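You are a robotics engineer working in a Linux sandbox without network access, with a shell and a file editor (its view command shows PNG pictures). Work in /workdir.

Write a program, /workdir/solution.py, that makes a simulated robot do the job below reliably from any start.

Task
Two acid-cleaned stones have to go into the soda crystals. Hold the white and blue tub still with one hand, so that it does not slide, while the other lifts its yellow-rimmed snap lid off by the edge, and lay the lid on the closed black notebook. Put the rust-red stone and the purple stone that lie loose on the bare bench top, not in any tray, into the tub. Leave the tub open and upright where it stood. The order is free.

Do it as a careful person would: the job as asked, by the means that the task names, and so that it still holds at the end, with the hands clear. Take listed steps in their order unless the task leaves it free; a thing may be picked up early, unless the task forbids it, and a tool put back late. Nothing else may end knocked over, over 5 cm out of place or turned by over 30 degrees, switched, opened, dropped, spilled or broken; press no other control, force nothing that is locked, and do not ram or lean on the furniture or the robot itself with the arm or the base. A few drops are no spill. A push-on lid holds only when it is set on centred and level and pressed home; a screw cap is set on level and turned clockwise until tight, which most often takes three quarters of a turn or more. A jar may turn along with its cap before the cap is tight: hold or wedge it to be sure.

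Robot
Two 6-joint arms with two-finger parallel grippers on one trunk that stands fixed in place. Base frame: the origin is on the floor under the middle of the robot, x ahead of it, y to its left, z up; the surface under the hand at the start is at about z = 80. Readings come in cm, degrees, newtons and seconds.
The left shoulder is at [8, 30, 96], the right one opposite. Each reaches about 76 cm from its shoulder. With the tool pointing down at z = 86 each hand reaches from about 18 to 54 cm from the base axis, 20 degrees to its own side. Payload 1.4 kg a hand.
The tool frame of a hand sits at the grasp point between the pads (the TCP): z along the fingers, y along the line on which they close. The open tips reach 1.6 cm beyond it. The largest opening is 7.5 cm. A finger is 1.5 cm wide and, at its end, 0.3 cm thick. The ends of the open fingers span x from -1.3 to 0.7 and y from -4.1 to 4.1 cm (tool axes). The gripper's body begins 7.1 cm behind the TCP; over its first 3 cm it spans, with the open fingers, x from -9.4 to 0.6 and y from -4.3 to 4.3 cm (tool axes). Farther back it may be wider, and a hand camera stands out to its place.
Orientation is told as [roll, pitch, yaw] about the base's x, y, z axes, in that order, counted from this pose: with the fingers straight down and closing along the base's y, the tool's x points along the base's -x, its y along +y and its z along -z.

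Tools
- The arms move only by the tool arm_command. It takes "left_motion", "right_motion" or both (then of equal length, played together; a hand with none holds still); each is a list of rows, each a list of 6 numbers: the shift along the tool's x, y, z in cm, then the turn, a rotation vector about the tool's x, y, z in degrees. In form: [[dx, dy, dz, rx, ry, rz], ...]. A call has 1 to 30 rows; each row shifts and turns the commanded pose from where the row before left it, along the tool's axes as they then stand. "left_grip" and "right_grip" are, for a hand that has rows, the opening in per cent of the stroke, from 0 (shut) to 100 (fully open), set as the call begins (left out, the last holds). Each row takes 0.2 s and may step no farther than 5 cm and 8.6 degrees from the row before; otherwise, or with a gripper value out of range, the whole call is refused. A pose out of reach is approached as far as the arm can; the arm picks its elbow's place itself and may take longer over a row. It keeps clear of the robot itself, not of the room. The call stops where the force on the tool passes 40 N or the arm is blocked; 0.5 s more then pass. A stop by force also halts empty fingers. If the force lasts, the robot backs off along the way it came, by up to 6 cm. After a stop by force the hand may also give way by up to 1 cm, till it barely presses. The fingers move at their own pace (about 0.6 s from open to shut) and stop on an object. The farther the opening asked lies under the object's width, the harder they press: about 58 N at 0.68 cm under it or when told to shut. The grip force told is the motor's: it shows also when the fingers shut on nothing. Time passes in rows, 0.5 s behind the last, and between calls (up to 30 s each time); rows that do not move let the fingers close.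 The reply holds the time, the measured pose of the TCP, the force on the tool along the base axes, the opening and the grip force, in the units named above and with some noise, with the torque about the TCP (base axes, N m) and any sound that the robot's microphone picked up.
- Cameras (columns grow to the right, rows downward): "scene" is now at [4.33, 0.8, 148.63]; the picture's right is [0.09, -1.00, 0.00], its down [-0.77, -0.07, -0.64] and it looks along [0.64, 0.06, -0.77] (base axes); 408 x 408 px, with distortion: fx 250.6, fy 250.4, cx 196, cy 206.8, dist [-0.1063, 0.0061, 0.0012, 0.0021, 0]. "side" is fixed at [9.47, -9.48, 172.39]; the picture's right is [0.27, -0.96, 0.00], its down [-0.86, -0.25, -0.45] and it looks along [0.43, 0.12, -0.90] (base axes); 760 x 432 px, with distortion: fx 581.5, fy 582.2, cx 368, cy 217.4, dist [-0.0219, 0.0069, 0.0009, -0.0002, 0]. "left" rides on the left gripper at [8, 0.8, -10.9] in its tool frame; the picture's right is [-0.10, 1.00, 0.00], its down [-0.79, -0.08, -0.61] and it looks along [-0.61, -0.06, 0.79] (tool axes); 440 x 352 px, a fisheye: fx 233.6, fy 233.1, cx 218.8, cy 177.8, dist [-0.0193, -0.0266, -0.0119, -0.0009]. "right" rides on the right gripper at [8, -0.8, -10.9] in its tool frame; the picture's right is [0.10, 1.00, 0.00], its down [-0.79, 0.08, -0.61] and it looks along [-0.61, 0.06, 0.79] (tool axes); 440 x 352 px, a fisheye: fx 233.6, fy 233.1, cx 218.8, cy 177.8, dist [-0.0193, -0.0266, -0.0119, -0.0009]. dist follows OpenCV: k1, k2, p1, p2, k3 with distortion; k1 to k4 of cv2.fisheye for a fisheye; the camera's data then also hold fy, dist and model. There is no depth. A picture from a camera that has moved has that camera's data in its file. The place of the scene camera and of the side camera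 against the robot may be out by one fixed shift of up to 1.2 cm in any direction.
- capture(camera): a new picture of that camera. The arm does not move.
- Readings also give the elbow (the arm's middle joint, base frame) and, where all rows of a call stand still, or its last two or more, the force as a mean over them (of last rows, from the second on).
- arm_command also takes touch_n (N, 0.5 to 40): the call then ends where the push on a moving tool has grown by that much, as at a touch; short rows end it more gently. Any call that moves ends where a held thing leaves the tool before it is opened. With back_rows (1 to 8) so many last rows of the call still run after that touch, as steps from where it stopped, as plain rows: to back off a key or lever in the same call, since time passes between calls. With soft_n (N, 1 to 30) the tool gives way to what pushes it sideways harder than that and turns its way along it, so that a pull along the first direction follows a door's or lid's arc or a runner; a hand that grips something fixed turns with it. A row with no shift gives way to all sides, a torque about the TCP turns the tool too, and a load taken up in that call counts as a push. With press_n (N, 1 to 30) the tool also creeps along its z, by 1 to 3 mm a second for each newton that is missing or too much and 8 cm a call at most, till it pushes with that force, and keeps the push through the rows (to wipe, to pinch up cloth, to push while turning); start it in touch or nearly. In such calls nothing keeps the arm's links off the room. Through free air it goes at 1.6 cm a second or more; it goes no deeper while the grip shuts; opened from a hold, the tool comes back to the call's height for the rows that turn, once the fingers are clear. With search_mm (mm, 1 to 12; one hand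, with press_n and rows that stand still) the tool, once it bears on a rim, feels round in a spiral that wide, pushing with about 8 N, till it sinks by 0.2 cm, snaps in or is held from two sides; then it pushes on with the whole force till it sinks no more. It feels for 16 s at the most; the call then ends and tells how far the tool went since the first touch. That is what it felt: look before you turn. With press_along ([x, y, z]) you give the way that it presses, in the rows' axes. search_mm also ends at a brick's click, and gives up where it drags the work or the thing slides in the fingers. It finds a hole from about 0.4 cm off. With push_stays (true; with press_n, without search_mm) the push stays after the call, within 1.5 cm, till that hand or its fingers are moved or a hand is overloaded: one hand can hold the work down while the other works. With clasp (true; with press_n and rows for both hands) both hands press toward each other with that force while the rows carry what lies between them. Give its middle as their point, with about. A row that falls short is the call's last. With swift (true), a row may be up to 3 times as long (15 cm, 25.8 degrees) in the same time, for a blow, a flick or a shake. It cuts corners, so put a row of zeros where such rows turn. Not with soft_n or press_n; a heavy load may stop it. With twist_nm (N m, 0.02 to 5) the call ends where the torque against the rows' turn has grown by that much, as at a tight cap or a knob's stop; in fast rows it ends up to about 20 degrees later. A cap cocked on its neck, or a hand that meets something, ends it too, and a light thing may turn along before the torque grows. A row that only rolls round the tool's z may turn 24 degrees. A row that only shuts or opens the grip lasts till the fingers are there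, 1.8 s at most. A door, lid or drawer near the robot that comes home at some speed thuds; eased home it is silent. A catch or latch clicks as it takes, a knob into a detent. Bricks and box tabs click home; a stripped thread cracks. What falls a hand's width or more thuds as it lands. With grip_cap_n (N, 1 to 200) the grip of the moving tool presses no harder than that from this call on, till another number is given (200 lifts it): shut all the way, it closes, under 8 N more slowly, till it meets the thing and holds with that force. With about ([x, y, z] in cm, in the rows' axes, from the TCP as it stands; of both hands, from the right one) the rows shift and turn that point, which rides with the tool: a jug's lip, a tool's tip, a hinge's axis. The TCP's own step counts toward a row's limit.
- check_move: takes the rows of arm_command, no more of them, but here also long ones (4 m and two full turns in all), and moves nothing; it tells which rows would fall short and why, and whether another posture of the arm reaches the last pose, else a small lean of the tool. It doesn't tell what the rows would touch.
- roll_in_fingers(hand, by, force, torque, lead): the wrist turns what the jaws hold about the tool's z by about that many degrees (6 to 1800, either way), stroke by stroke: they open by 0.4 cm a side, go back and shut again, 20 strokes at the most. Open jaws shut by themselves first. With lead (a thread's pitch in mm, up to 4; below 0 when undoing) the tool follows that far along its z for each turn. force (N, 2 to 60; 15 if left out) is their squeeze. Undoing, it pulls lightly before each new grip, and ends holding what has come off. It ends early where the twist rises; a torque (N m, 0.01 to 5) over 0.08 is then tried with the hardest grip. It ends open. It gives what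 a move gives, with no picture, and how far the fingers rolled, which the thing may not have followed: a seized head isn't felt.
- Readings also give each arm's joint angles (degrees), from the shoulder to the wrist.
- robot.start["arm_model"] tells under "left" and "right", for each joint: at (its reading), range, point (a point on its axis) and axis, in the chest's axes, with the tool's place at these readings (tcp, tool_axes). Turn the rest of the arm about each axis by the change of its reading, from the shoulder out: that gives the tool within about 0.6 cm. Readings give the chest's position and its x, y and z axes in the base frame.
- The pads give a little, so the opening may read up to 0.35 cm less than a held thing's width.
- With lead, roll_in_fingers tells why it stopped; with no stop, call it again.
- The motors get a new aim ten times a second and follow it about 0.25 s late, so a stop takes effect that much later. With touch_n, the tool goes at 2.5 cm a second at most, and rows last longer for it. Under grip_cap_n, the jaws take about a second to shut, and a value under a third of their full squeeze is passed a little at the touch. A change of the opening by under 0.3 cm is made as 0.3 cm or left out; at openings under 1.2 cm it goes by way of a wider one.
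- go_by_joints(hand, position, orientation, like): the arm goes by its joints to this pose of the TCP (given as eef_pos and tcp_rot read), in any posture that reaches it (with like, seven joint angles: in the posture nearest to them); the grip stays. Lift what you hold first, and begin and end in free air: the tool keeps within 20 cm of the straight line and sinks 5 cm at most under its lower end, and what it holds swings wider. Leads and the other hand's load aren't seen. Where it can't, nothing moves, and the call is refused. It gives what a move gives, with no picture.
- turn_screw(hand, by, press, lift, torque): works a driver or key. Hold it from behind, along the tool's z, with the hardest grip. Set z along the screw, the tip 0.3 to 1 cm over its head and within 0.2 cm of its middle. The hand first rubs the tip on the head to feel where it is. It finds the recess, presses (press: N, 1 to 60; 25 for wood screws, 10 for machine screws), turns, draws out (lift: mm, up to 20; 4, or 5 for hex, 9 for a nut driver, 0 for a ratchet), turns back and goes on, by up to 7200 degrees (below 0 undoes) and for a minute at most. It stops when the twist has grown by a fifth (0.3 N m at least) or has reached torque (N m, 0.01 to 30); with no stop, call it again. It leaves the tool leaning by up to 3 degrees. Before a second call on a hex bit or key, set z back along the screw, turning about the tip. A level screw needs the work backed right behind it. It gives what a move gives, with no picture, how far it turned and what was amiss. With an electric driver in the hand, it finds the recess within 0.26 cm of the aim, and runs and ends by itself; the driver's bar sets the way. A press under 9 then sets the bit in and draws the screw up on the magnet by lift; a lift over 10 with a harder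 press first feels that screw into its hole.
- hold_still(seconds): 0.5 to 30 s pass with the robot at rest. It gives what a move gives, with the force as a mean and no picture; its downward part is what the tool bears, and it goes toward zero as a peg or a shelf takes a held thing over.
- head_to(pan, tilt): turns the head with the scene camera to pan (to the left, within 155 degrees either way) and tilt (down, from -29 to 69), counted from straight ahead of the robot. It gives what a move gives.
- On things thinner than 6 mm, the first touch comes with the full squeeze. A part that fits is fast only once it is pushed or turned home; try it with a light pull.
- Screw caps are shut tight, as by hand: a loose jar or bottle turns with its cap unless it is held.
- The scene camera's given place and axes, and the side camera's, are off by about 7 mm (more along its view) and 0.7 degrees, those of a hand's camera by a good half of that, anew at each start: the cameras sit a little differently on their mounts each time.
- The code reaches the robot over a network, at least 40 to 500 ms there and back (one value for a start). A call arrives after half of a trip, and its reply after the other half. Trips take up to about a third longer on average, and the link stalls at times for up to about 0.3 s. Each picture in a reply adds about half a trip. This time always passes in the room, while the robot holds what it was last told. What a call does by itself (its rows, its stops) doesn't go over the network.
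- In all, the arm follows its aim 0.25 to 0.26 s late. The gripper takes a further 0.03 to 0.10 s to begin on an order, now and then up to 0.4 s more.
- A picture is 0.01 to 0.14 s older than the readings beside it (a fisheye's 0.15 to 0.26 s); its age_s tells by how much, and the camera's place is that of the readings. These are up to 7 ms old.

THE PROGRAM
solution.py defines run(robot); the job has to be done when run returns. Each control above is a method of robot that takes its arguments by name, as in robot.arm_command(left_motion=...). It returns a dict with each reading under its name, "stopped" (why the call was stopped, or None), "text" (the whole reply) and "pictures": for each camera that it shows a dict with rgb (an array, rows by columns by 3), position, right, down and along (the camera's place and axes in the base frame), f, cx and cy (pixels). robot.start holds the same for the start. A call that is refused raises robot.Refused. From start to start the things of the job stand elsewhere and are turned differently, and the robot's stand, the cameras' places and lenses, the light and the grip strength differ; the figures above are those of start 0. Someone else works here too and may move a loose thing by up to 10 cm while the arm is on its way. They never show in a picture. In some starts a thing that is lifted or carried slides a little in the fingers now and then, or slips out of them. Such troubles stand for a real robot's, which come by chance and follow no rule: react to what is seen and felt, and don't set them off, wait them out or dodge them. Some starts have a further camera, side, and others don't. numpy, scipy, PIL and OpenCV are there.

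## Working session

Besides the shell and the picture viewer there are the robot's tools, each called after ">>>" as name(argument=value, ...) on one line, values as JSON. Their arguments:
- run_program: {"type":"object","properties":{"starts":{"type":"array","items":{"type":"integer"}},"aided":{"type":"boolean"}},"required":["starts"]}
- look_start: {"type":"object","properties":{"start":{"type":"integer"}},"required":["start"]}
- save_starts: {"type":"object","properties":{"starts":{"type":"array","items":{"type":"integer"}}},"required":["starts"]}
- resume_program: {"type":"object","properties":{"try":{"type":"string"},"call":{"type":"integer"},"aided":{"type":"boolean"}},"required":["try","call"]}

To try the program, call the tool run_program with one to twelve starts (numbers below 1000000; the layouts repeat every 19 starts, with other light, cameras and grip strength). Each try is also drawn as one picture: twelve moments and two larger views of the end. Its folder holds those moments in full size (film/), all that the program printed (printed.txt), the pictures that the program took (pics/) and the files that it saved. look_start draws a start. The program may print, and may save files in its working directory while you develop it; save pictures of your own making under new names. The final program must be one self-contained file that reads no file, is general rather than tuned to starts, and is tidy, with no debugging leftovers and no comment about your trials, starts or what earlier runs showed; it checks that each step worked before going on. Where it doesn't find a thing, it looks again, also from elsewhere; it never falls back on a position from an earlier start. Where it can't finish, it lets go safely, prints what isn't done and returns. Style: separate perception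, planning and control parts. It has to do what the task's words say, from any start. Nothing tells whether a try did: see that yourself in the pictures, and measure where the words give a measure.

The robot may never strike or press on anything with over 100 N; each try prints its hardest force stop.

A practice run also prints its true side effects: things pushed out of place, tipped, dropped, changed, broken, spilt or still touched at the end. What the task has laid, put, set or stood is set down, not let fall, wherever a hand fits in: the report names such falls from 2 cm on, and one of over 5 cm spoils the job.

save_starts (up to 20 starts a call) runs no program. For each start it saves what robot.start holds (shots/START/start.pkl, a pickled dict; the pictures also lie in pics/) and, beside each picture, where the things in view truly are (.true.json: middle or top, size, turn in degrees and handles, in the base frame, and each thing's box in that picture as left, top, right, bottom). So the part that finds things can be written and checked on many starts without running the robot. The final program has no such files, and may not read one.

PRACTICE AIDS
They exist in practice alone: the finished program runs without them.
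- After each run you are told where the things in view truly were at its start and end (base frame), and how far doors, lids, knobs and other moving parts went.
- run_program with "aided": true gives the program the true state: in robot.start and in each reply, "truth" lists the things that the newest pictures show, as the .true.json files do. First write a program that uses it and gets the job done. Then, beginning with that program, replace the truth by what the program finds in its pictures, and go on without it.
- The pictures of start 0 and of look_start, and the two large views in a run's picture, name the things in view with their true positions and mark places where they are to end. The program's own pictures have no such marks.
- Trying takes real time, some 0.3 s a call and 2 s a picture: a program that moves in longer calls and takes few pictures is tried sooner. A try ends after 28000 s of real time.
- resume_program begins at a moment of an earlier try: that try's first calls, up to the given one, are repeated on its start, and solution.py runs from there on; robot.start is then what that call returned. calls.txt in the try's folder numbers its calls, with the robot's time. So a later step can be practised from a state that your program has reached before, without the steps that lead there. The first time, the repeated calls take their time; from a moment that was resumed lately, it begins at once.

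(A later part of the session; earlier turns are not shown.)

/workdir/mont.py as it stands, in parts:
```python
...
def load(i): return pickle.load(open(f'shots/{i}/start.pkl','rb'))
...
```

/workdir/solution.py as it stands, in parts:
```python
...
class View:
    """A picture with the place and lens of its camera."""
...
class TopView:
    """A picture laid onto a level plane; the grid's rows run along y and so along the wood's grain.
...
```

View /workdir/runs/072_start263/film.png

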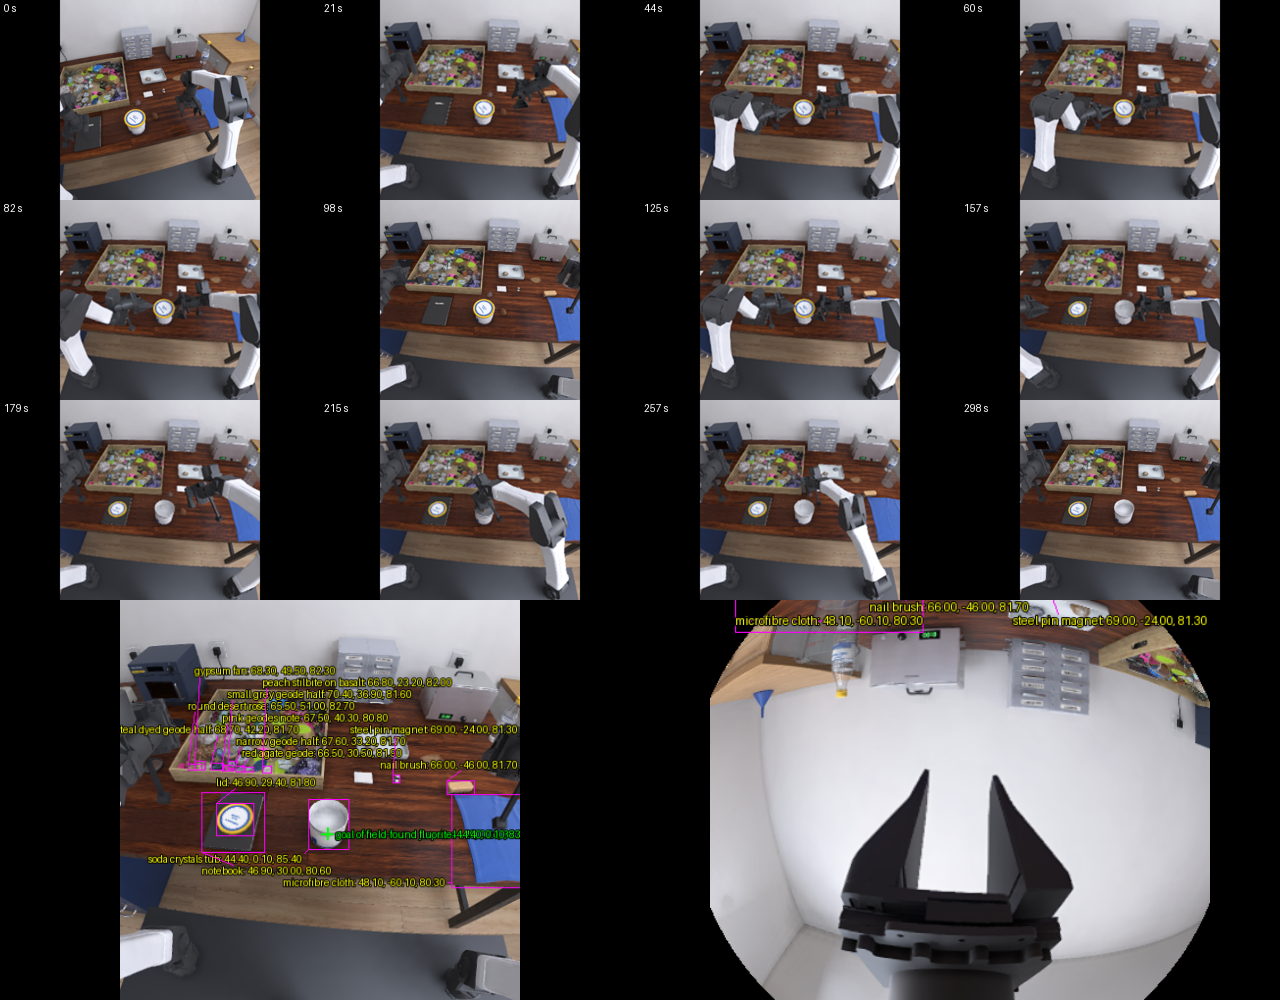

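View /workdir/runs/072_start265/film.png

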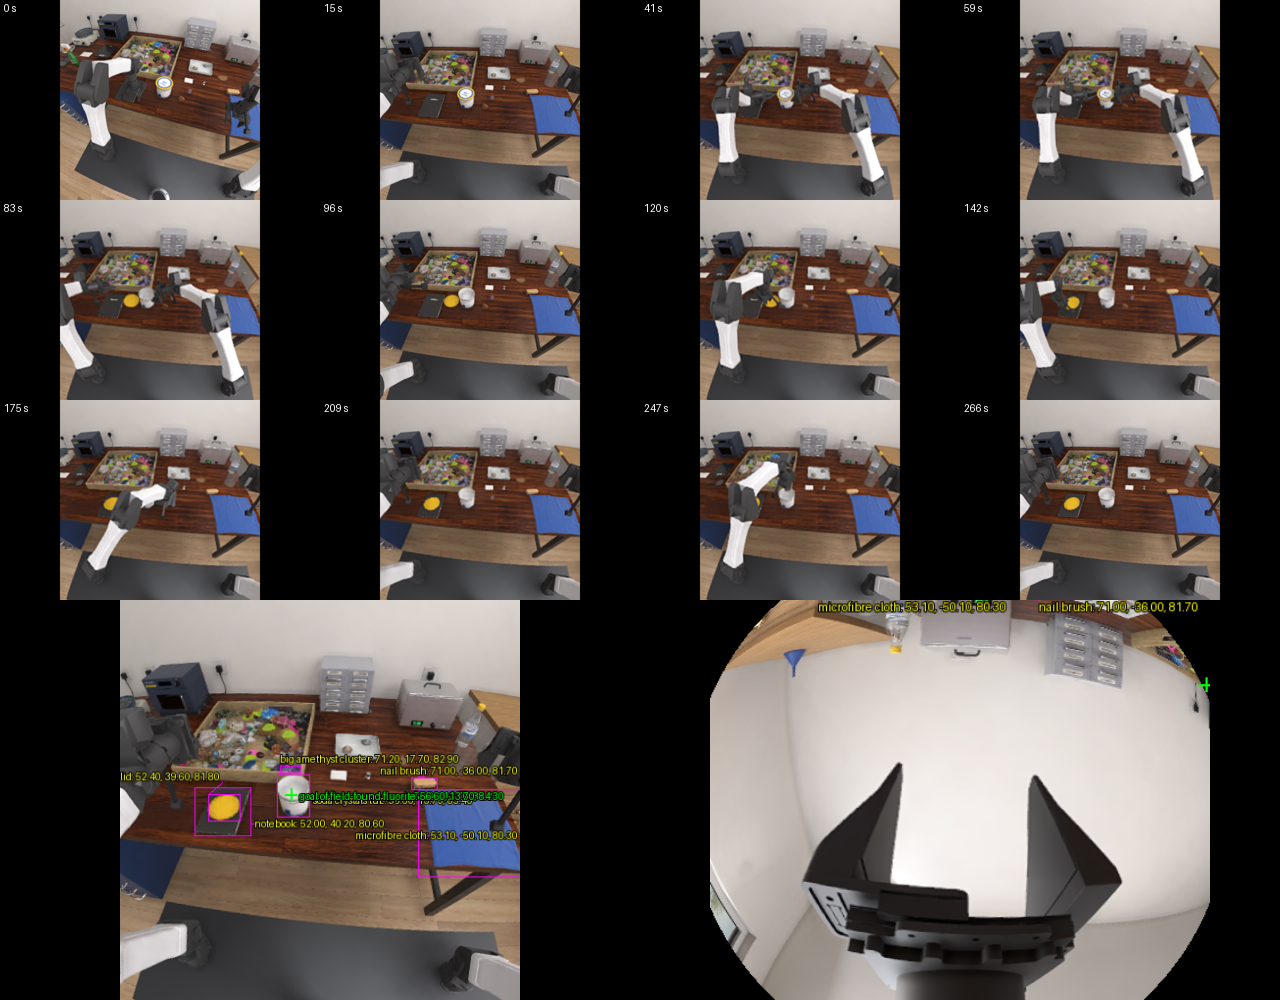

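View /workdir/runs/072_start269/film.png

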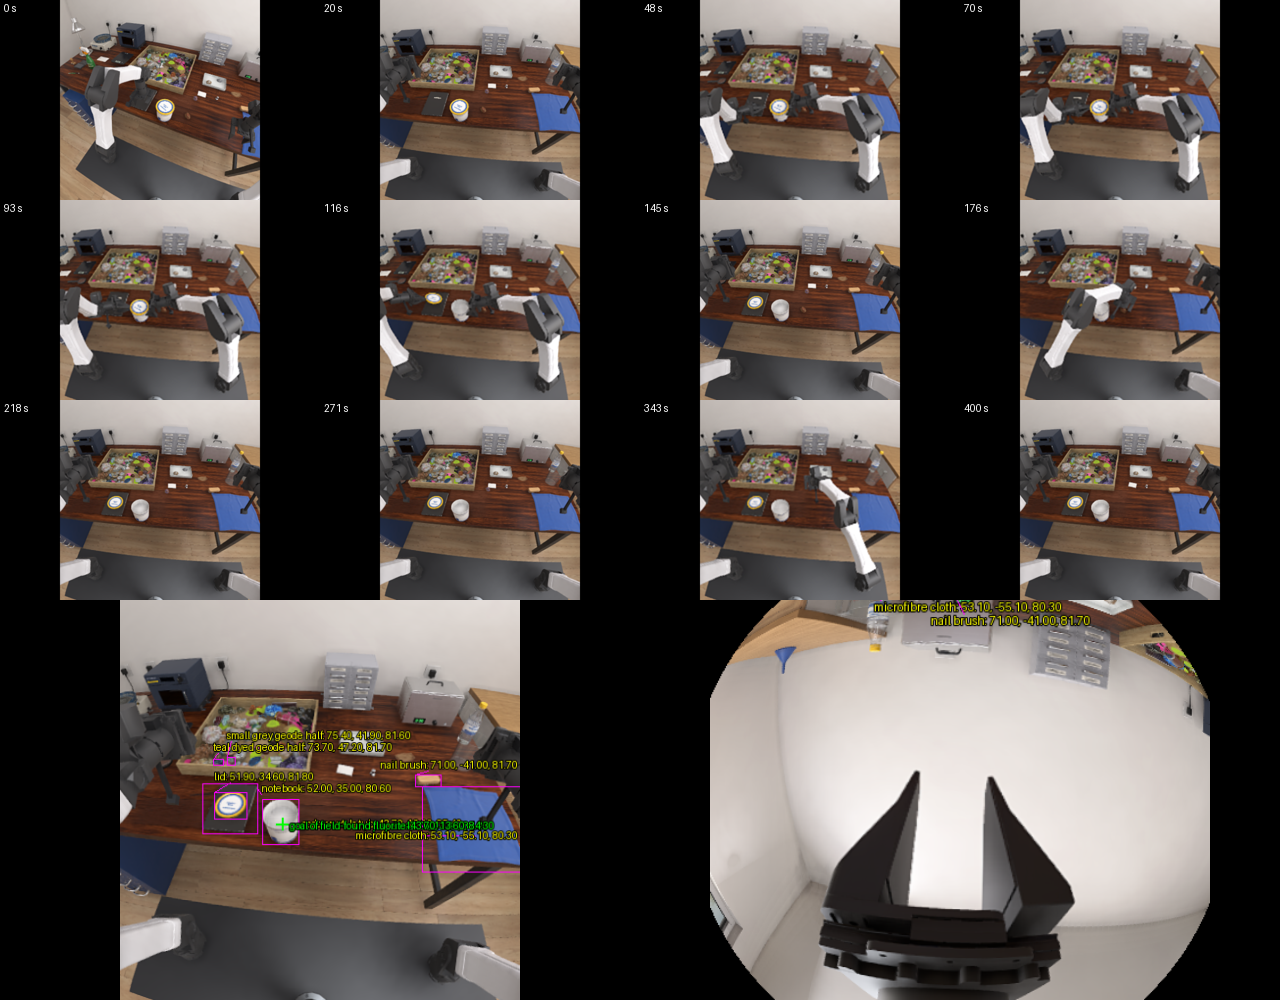

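```bash
cd /workdir && for s in 072_start263 072_start265 071_start255; do echo == $s; grep -n -i -B6 -A2 "left the tool\|stopped" runs/$s/calls.txt | cut -c1-220 | head -24; done; echo; head -5 runs/072_start263/calls.txt | cut -c1-200; for s in 072_start263 072_start265 072_start269; do echo == $s; ls runs/$s/pics | grep png | tr '\n' ' '; echo; done
```

```text
== 072_start263
== 072_start265
== 071_start255

1 1.2 s arm_command
2 2.2 s arm_command
3 5.3 s arm_command
4 6.1 s arm_command
5 6.9 s arm_command
== 072_start263
000_left.png 000_right.png 000_scene.png 000_side.png 007_left.png 014_right.png 016_scene.png 021_left.png 024_right.png 027_right.png 031_right.png 034_right.png 038_right.png 041_left.png 045_left.png 048_left.png 053_left.png 057_left.png 067_left.png 070_left.png 074_left.png 077_left.png 083_right.png 093_scene.png 095_scene.png 100_left.png 102_right.png 105_right.png 109_right.png 112_right.png 116_left.png 119_left.png 122_left.png 126_left.png 132_right.png 138_left.png 141_left.png 156_scene.png 158_scene.png 161_right.png 166_right.png 184_right.png 187_right.png 190_right.png 197_right.png 203_scene.png 206_right.png 211_right.png 233_right.png 236_right.png 243_right.png 248_scene.png 
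== 072_start265
000_left.png 000_right.png 000_scene.png 000_side.png 007_left.png 014_right.png 016_scene.png 021_left.png 023_right.png 027_right.png 030_right.png 033_right.png 037_right.png 040_left.png 044_left.png 047_left.png 052_left.png 055_left.png 066_left.png 070_left.png 073_left.png 076_left.png 080_left.png 086_right.png 097_scene.png 099_scene.png 103_left.png 106_left.png 113_left.png 129_left.png 147_scene.png 150_left.png 155_left.png 174_left.png 177_left.png 184_left.png 190_scene.png 193_left.png 198_left.png 217_left.png 221_left.png 227_left.png 233_scene.png 
== 072_start269
000_left.png 000_right.png 000_scene.png 000_side.png 007_left.png 015_right.png 017_scene.png 023_left.png 025_right.png 029_right.png 032_right.png 036_right.png 040_left.png 043_left.png 047_left.png 052_left.png 056_left.png 067_left.png 071_left.png 075_left.png 079_left.png 082_left.png 089_right.png 095_left.png 099_left.png 115_scene.png 117_scene.png 121_left.png 125_left.png 145_left.png 148_left.png 155_left.png 161_scene.png 164_right.png 169_right.png 192_scene.png 195_right.png 200_right.png 222_scene.png 225_right.png 229_right.png 250_right.png 253_right.png 260_right.png 265_scene.png 
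```

```bash
cd /workdir && python3 - <<'E'
import json, numpy as np, cv2
from PIL import Image
import solution as S
tiles=[]
for n in ("017","161","192","222","265"):
    b=f"runs/072_start269/pics/{n}_scene"
    pic=json.load(open(b+".json")); pic["rgb"]=np.array(Image.open(b+".png").convert("RGB"))
    if "f" not in pic: print(pic.keys())
    v=S.View(pic)
    top=S.TopView(v,81.0,(70,-8),(12,16),0.1)
    pale=(top.rgb.min(-1)>150).astype(np.uint8)
    cs,_=cv2.findContours(pale,cv2.RETR_EXTERNAL,cv2.CHAIN_APPROX_NONE)
    c=max(cs,key=cv2.contourArea); (cx,cy),(w,h),a=cv2.minAreaRect(c)
    print(n, np.round(top.points[int(cy),int(cx)],1), round(w/10,1), round(h/10,1), round(a,1))
    tiles.append(top.rgb[::-1,::-1].astype(np.uint8))
Image.fromarray(np.hstack(tiles)).save("/tmp/pad269.png")
E
rm -rf __pycache__; md5sum solution.py runs/072_start269/solution.py runs/071_start248/solution.py; grep -n "open(\|truth\|import os\|pickle\|imwrite\|\.save(" solution.py
```

```text
017 [74.5 -6.3 81. ] 5.4 6.7 90.0
161 [74.5 -6.3 81. ] 5.4 6.7 90.0
192 [74.5 -6.3 81. ] 6.7 5.4 -0.0
222 [75.5 -6.8 81. ] 6.7 5.5 11.3
265 [75.5 -6.8 81. ] 6.7 5.5 12.2
45447160087269fa6a35a5011eb86670  solution.py
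45447160087269fa6a35a5011eb86670  runs/072_start269/solution.py
45447160087269fa6a35a5011eb86670  runs/071_start248/solution.py
```

View /tmp/pad269.png

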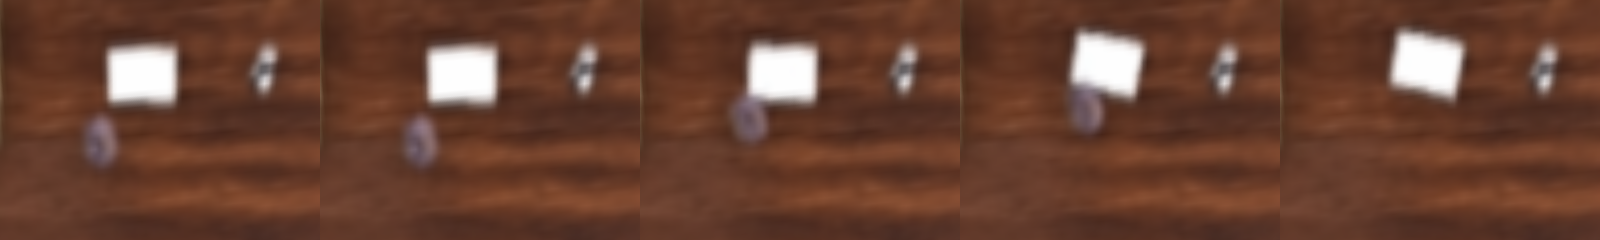

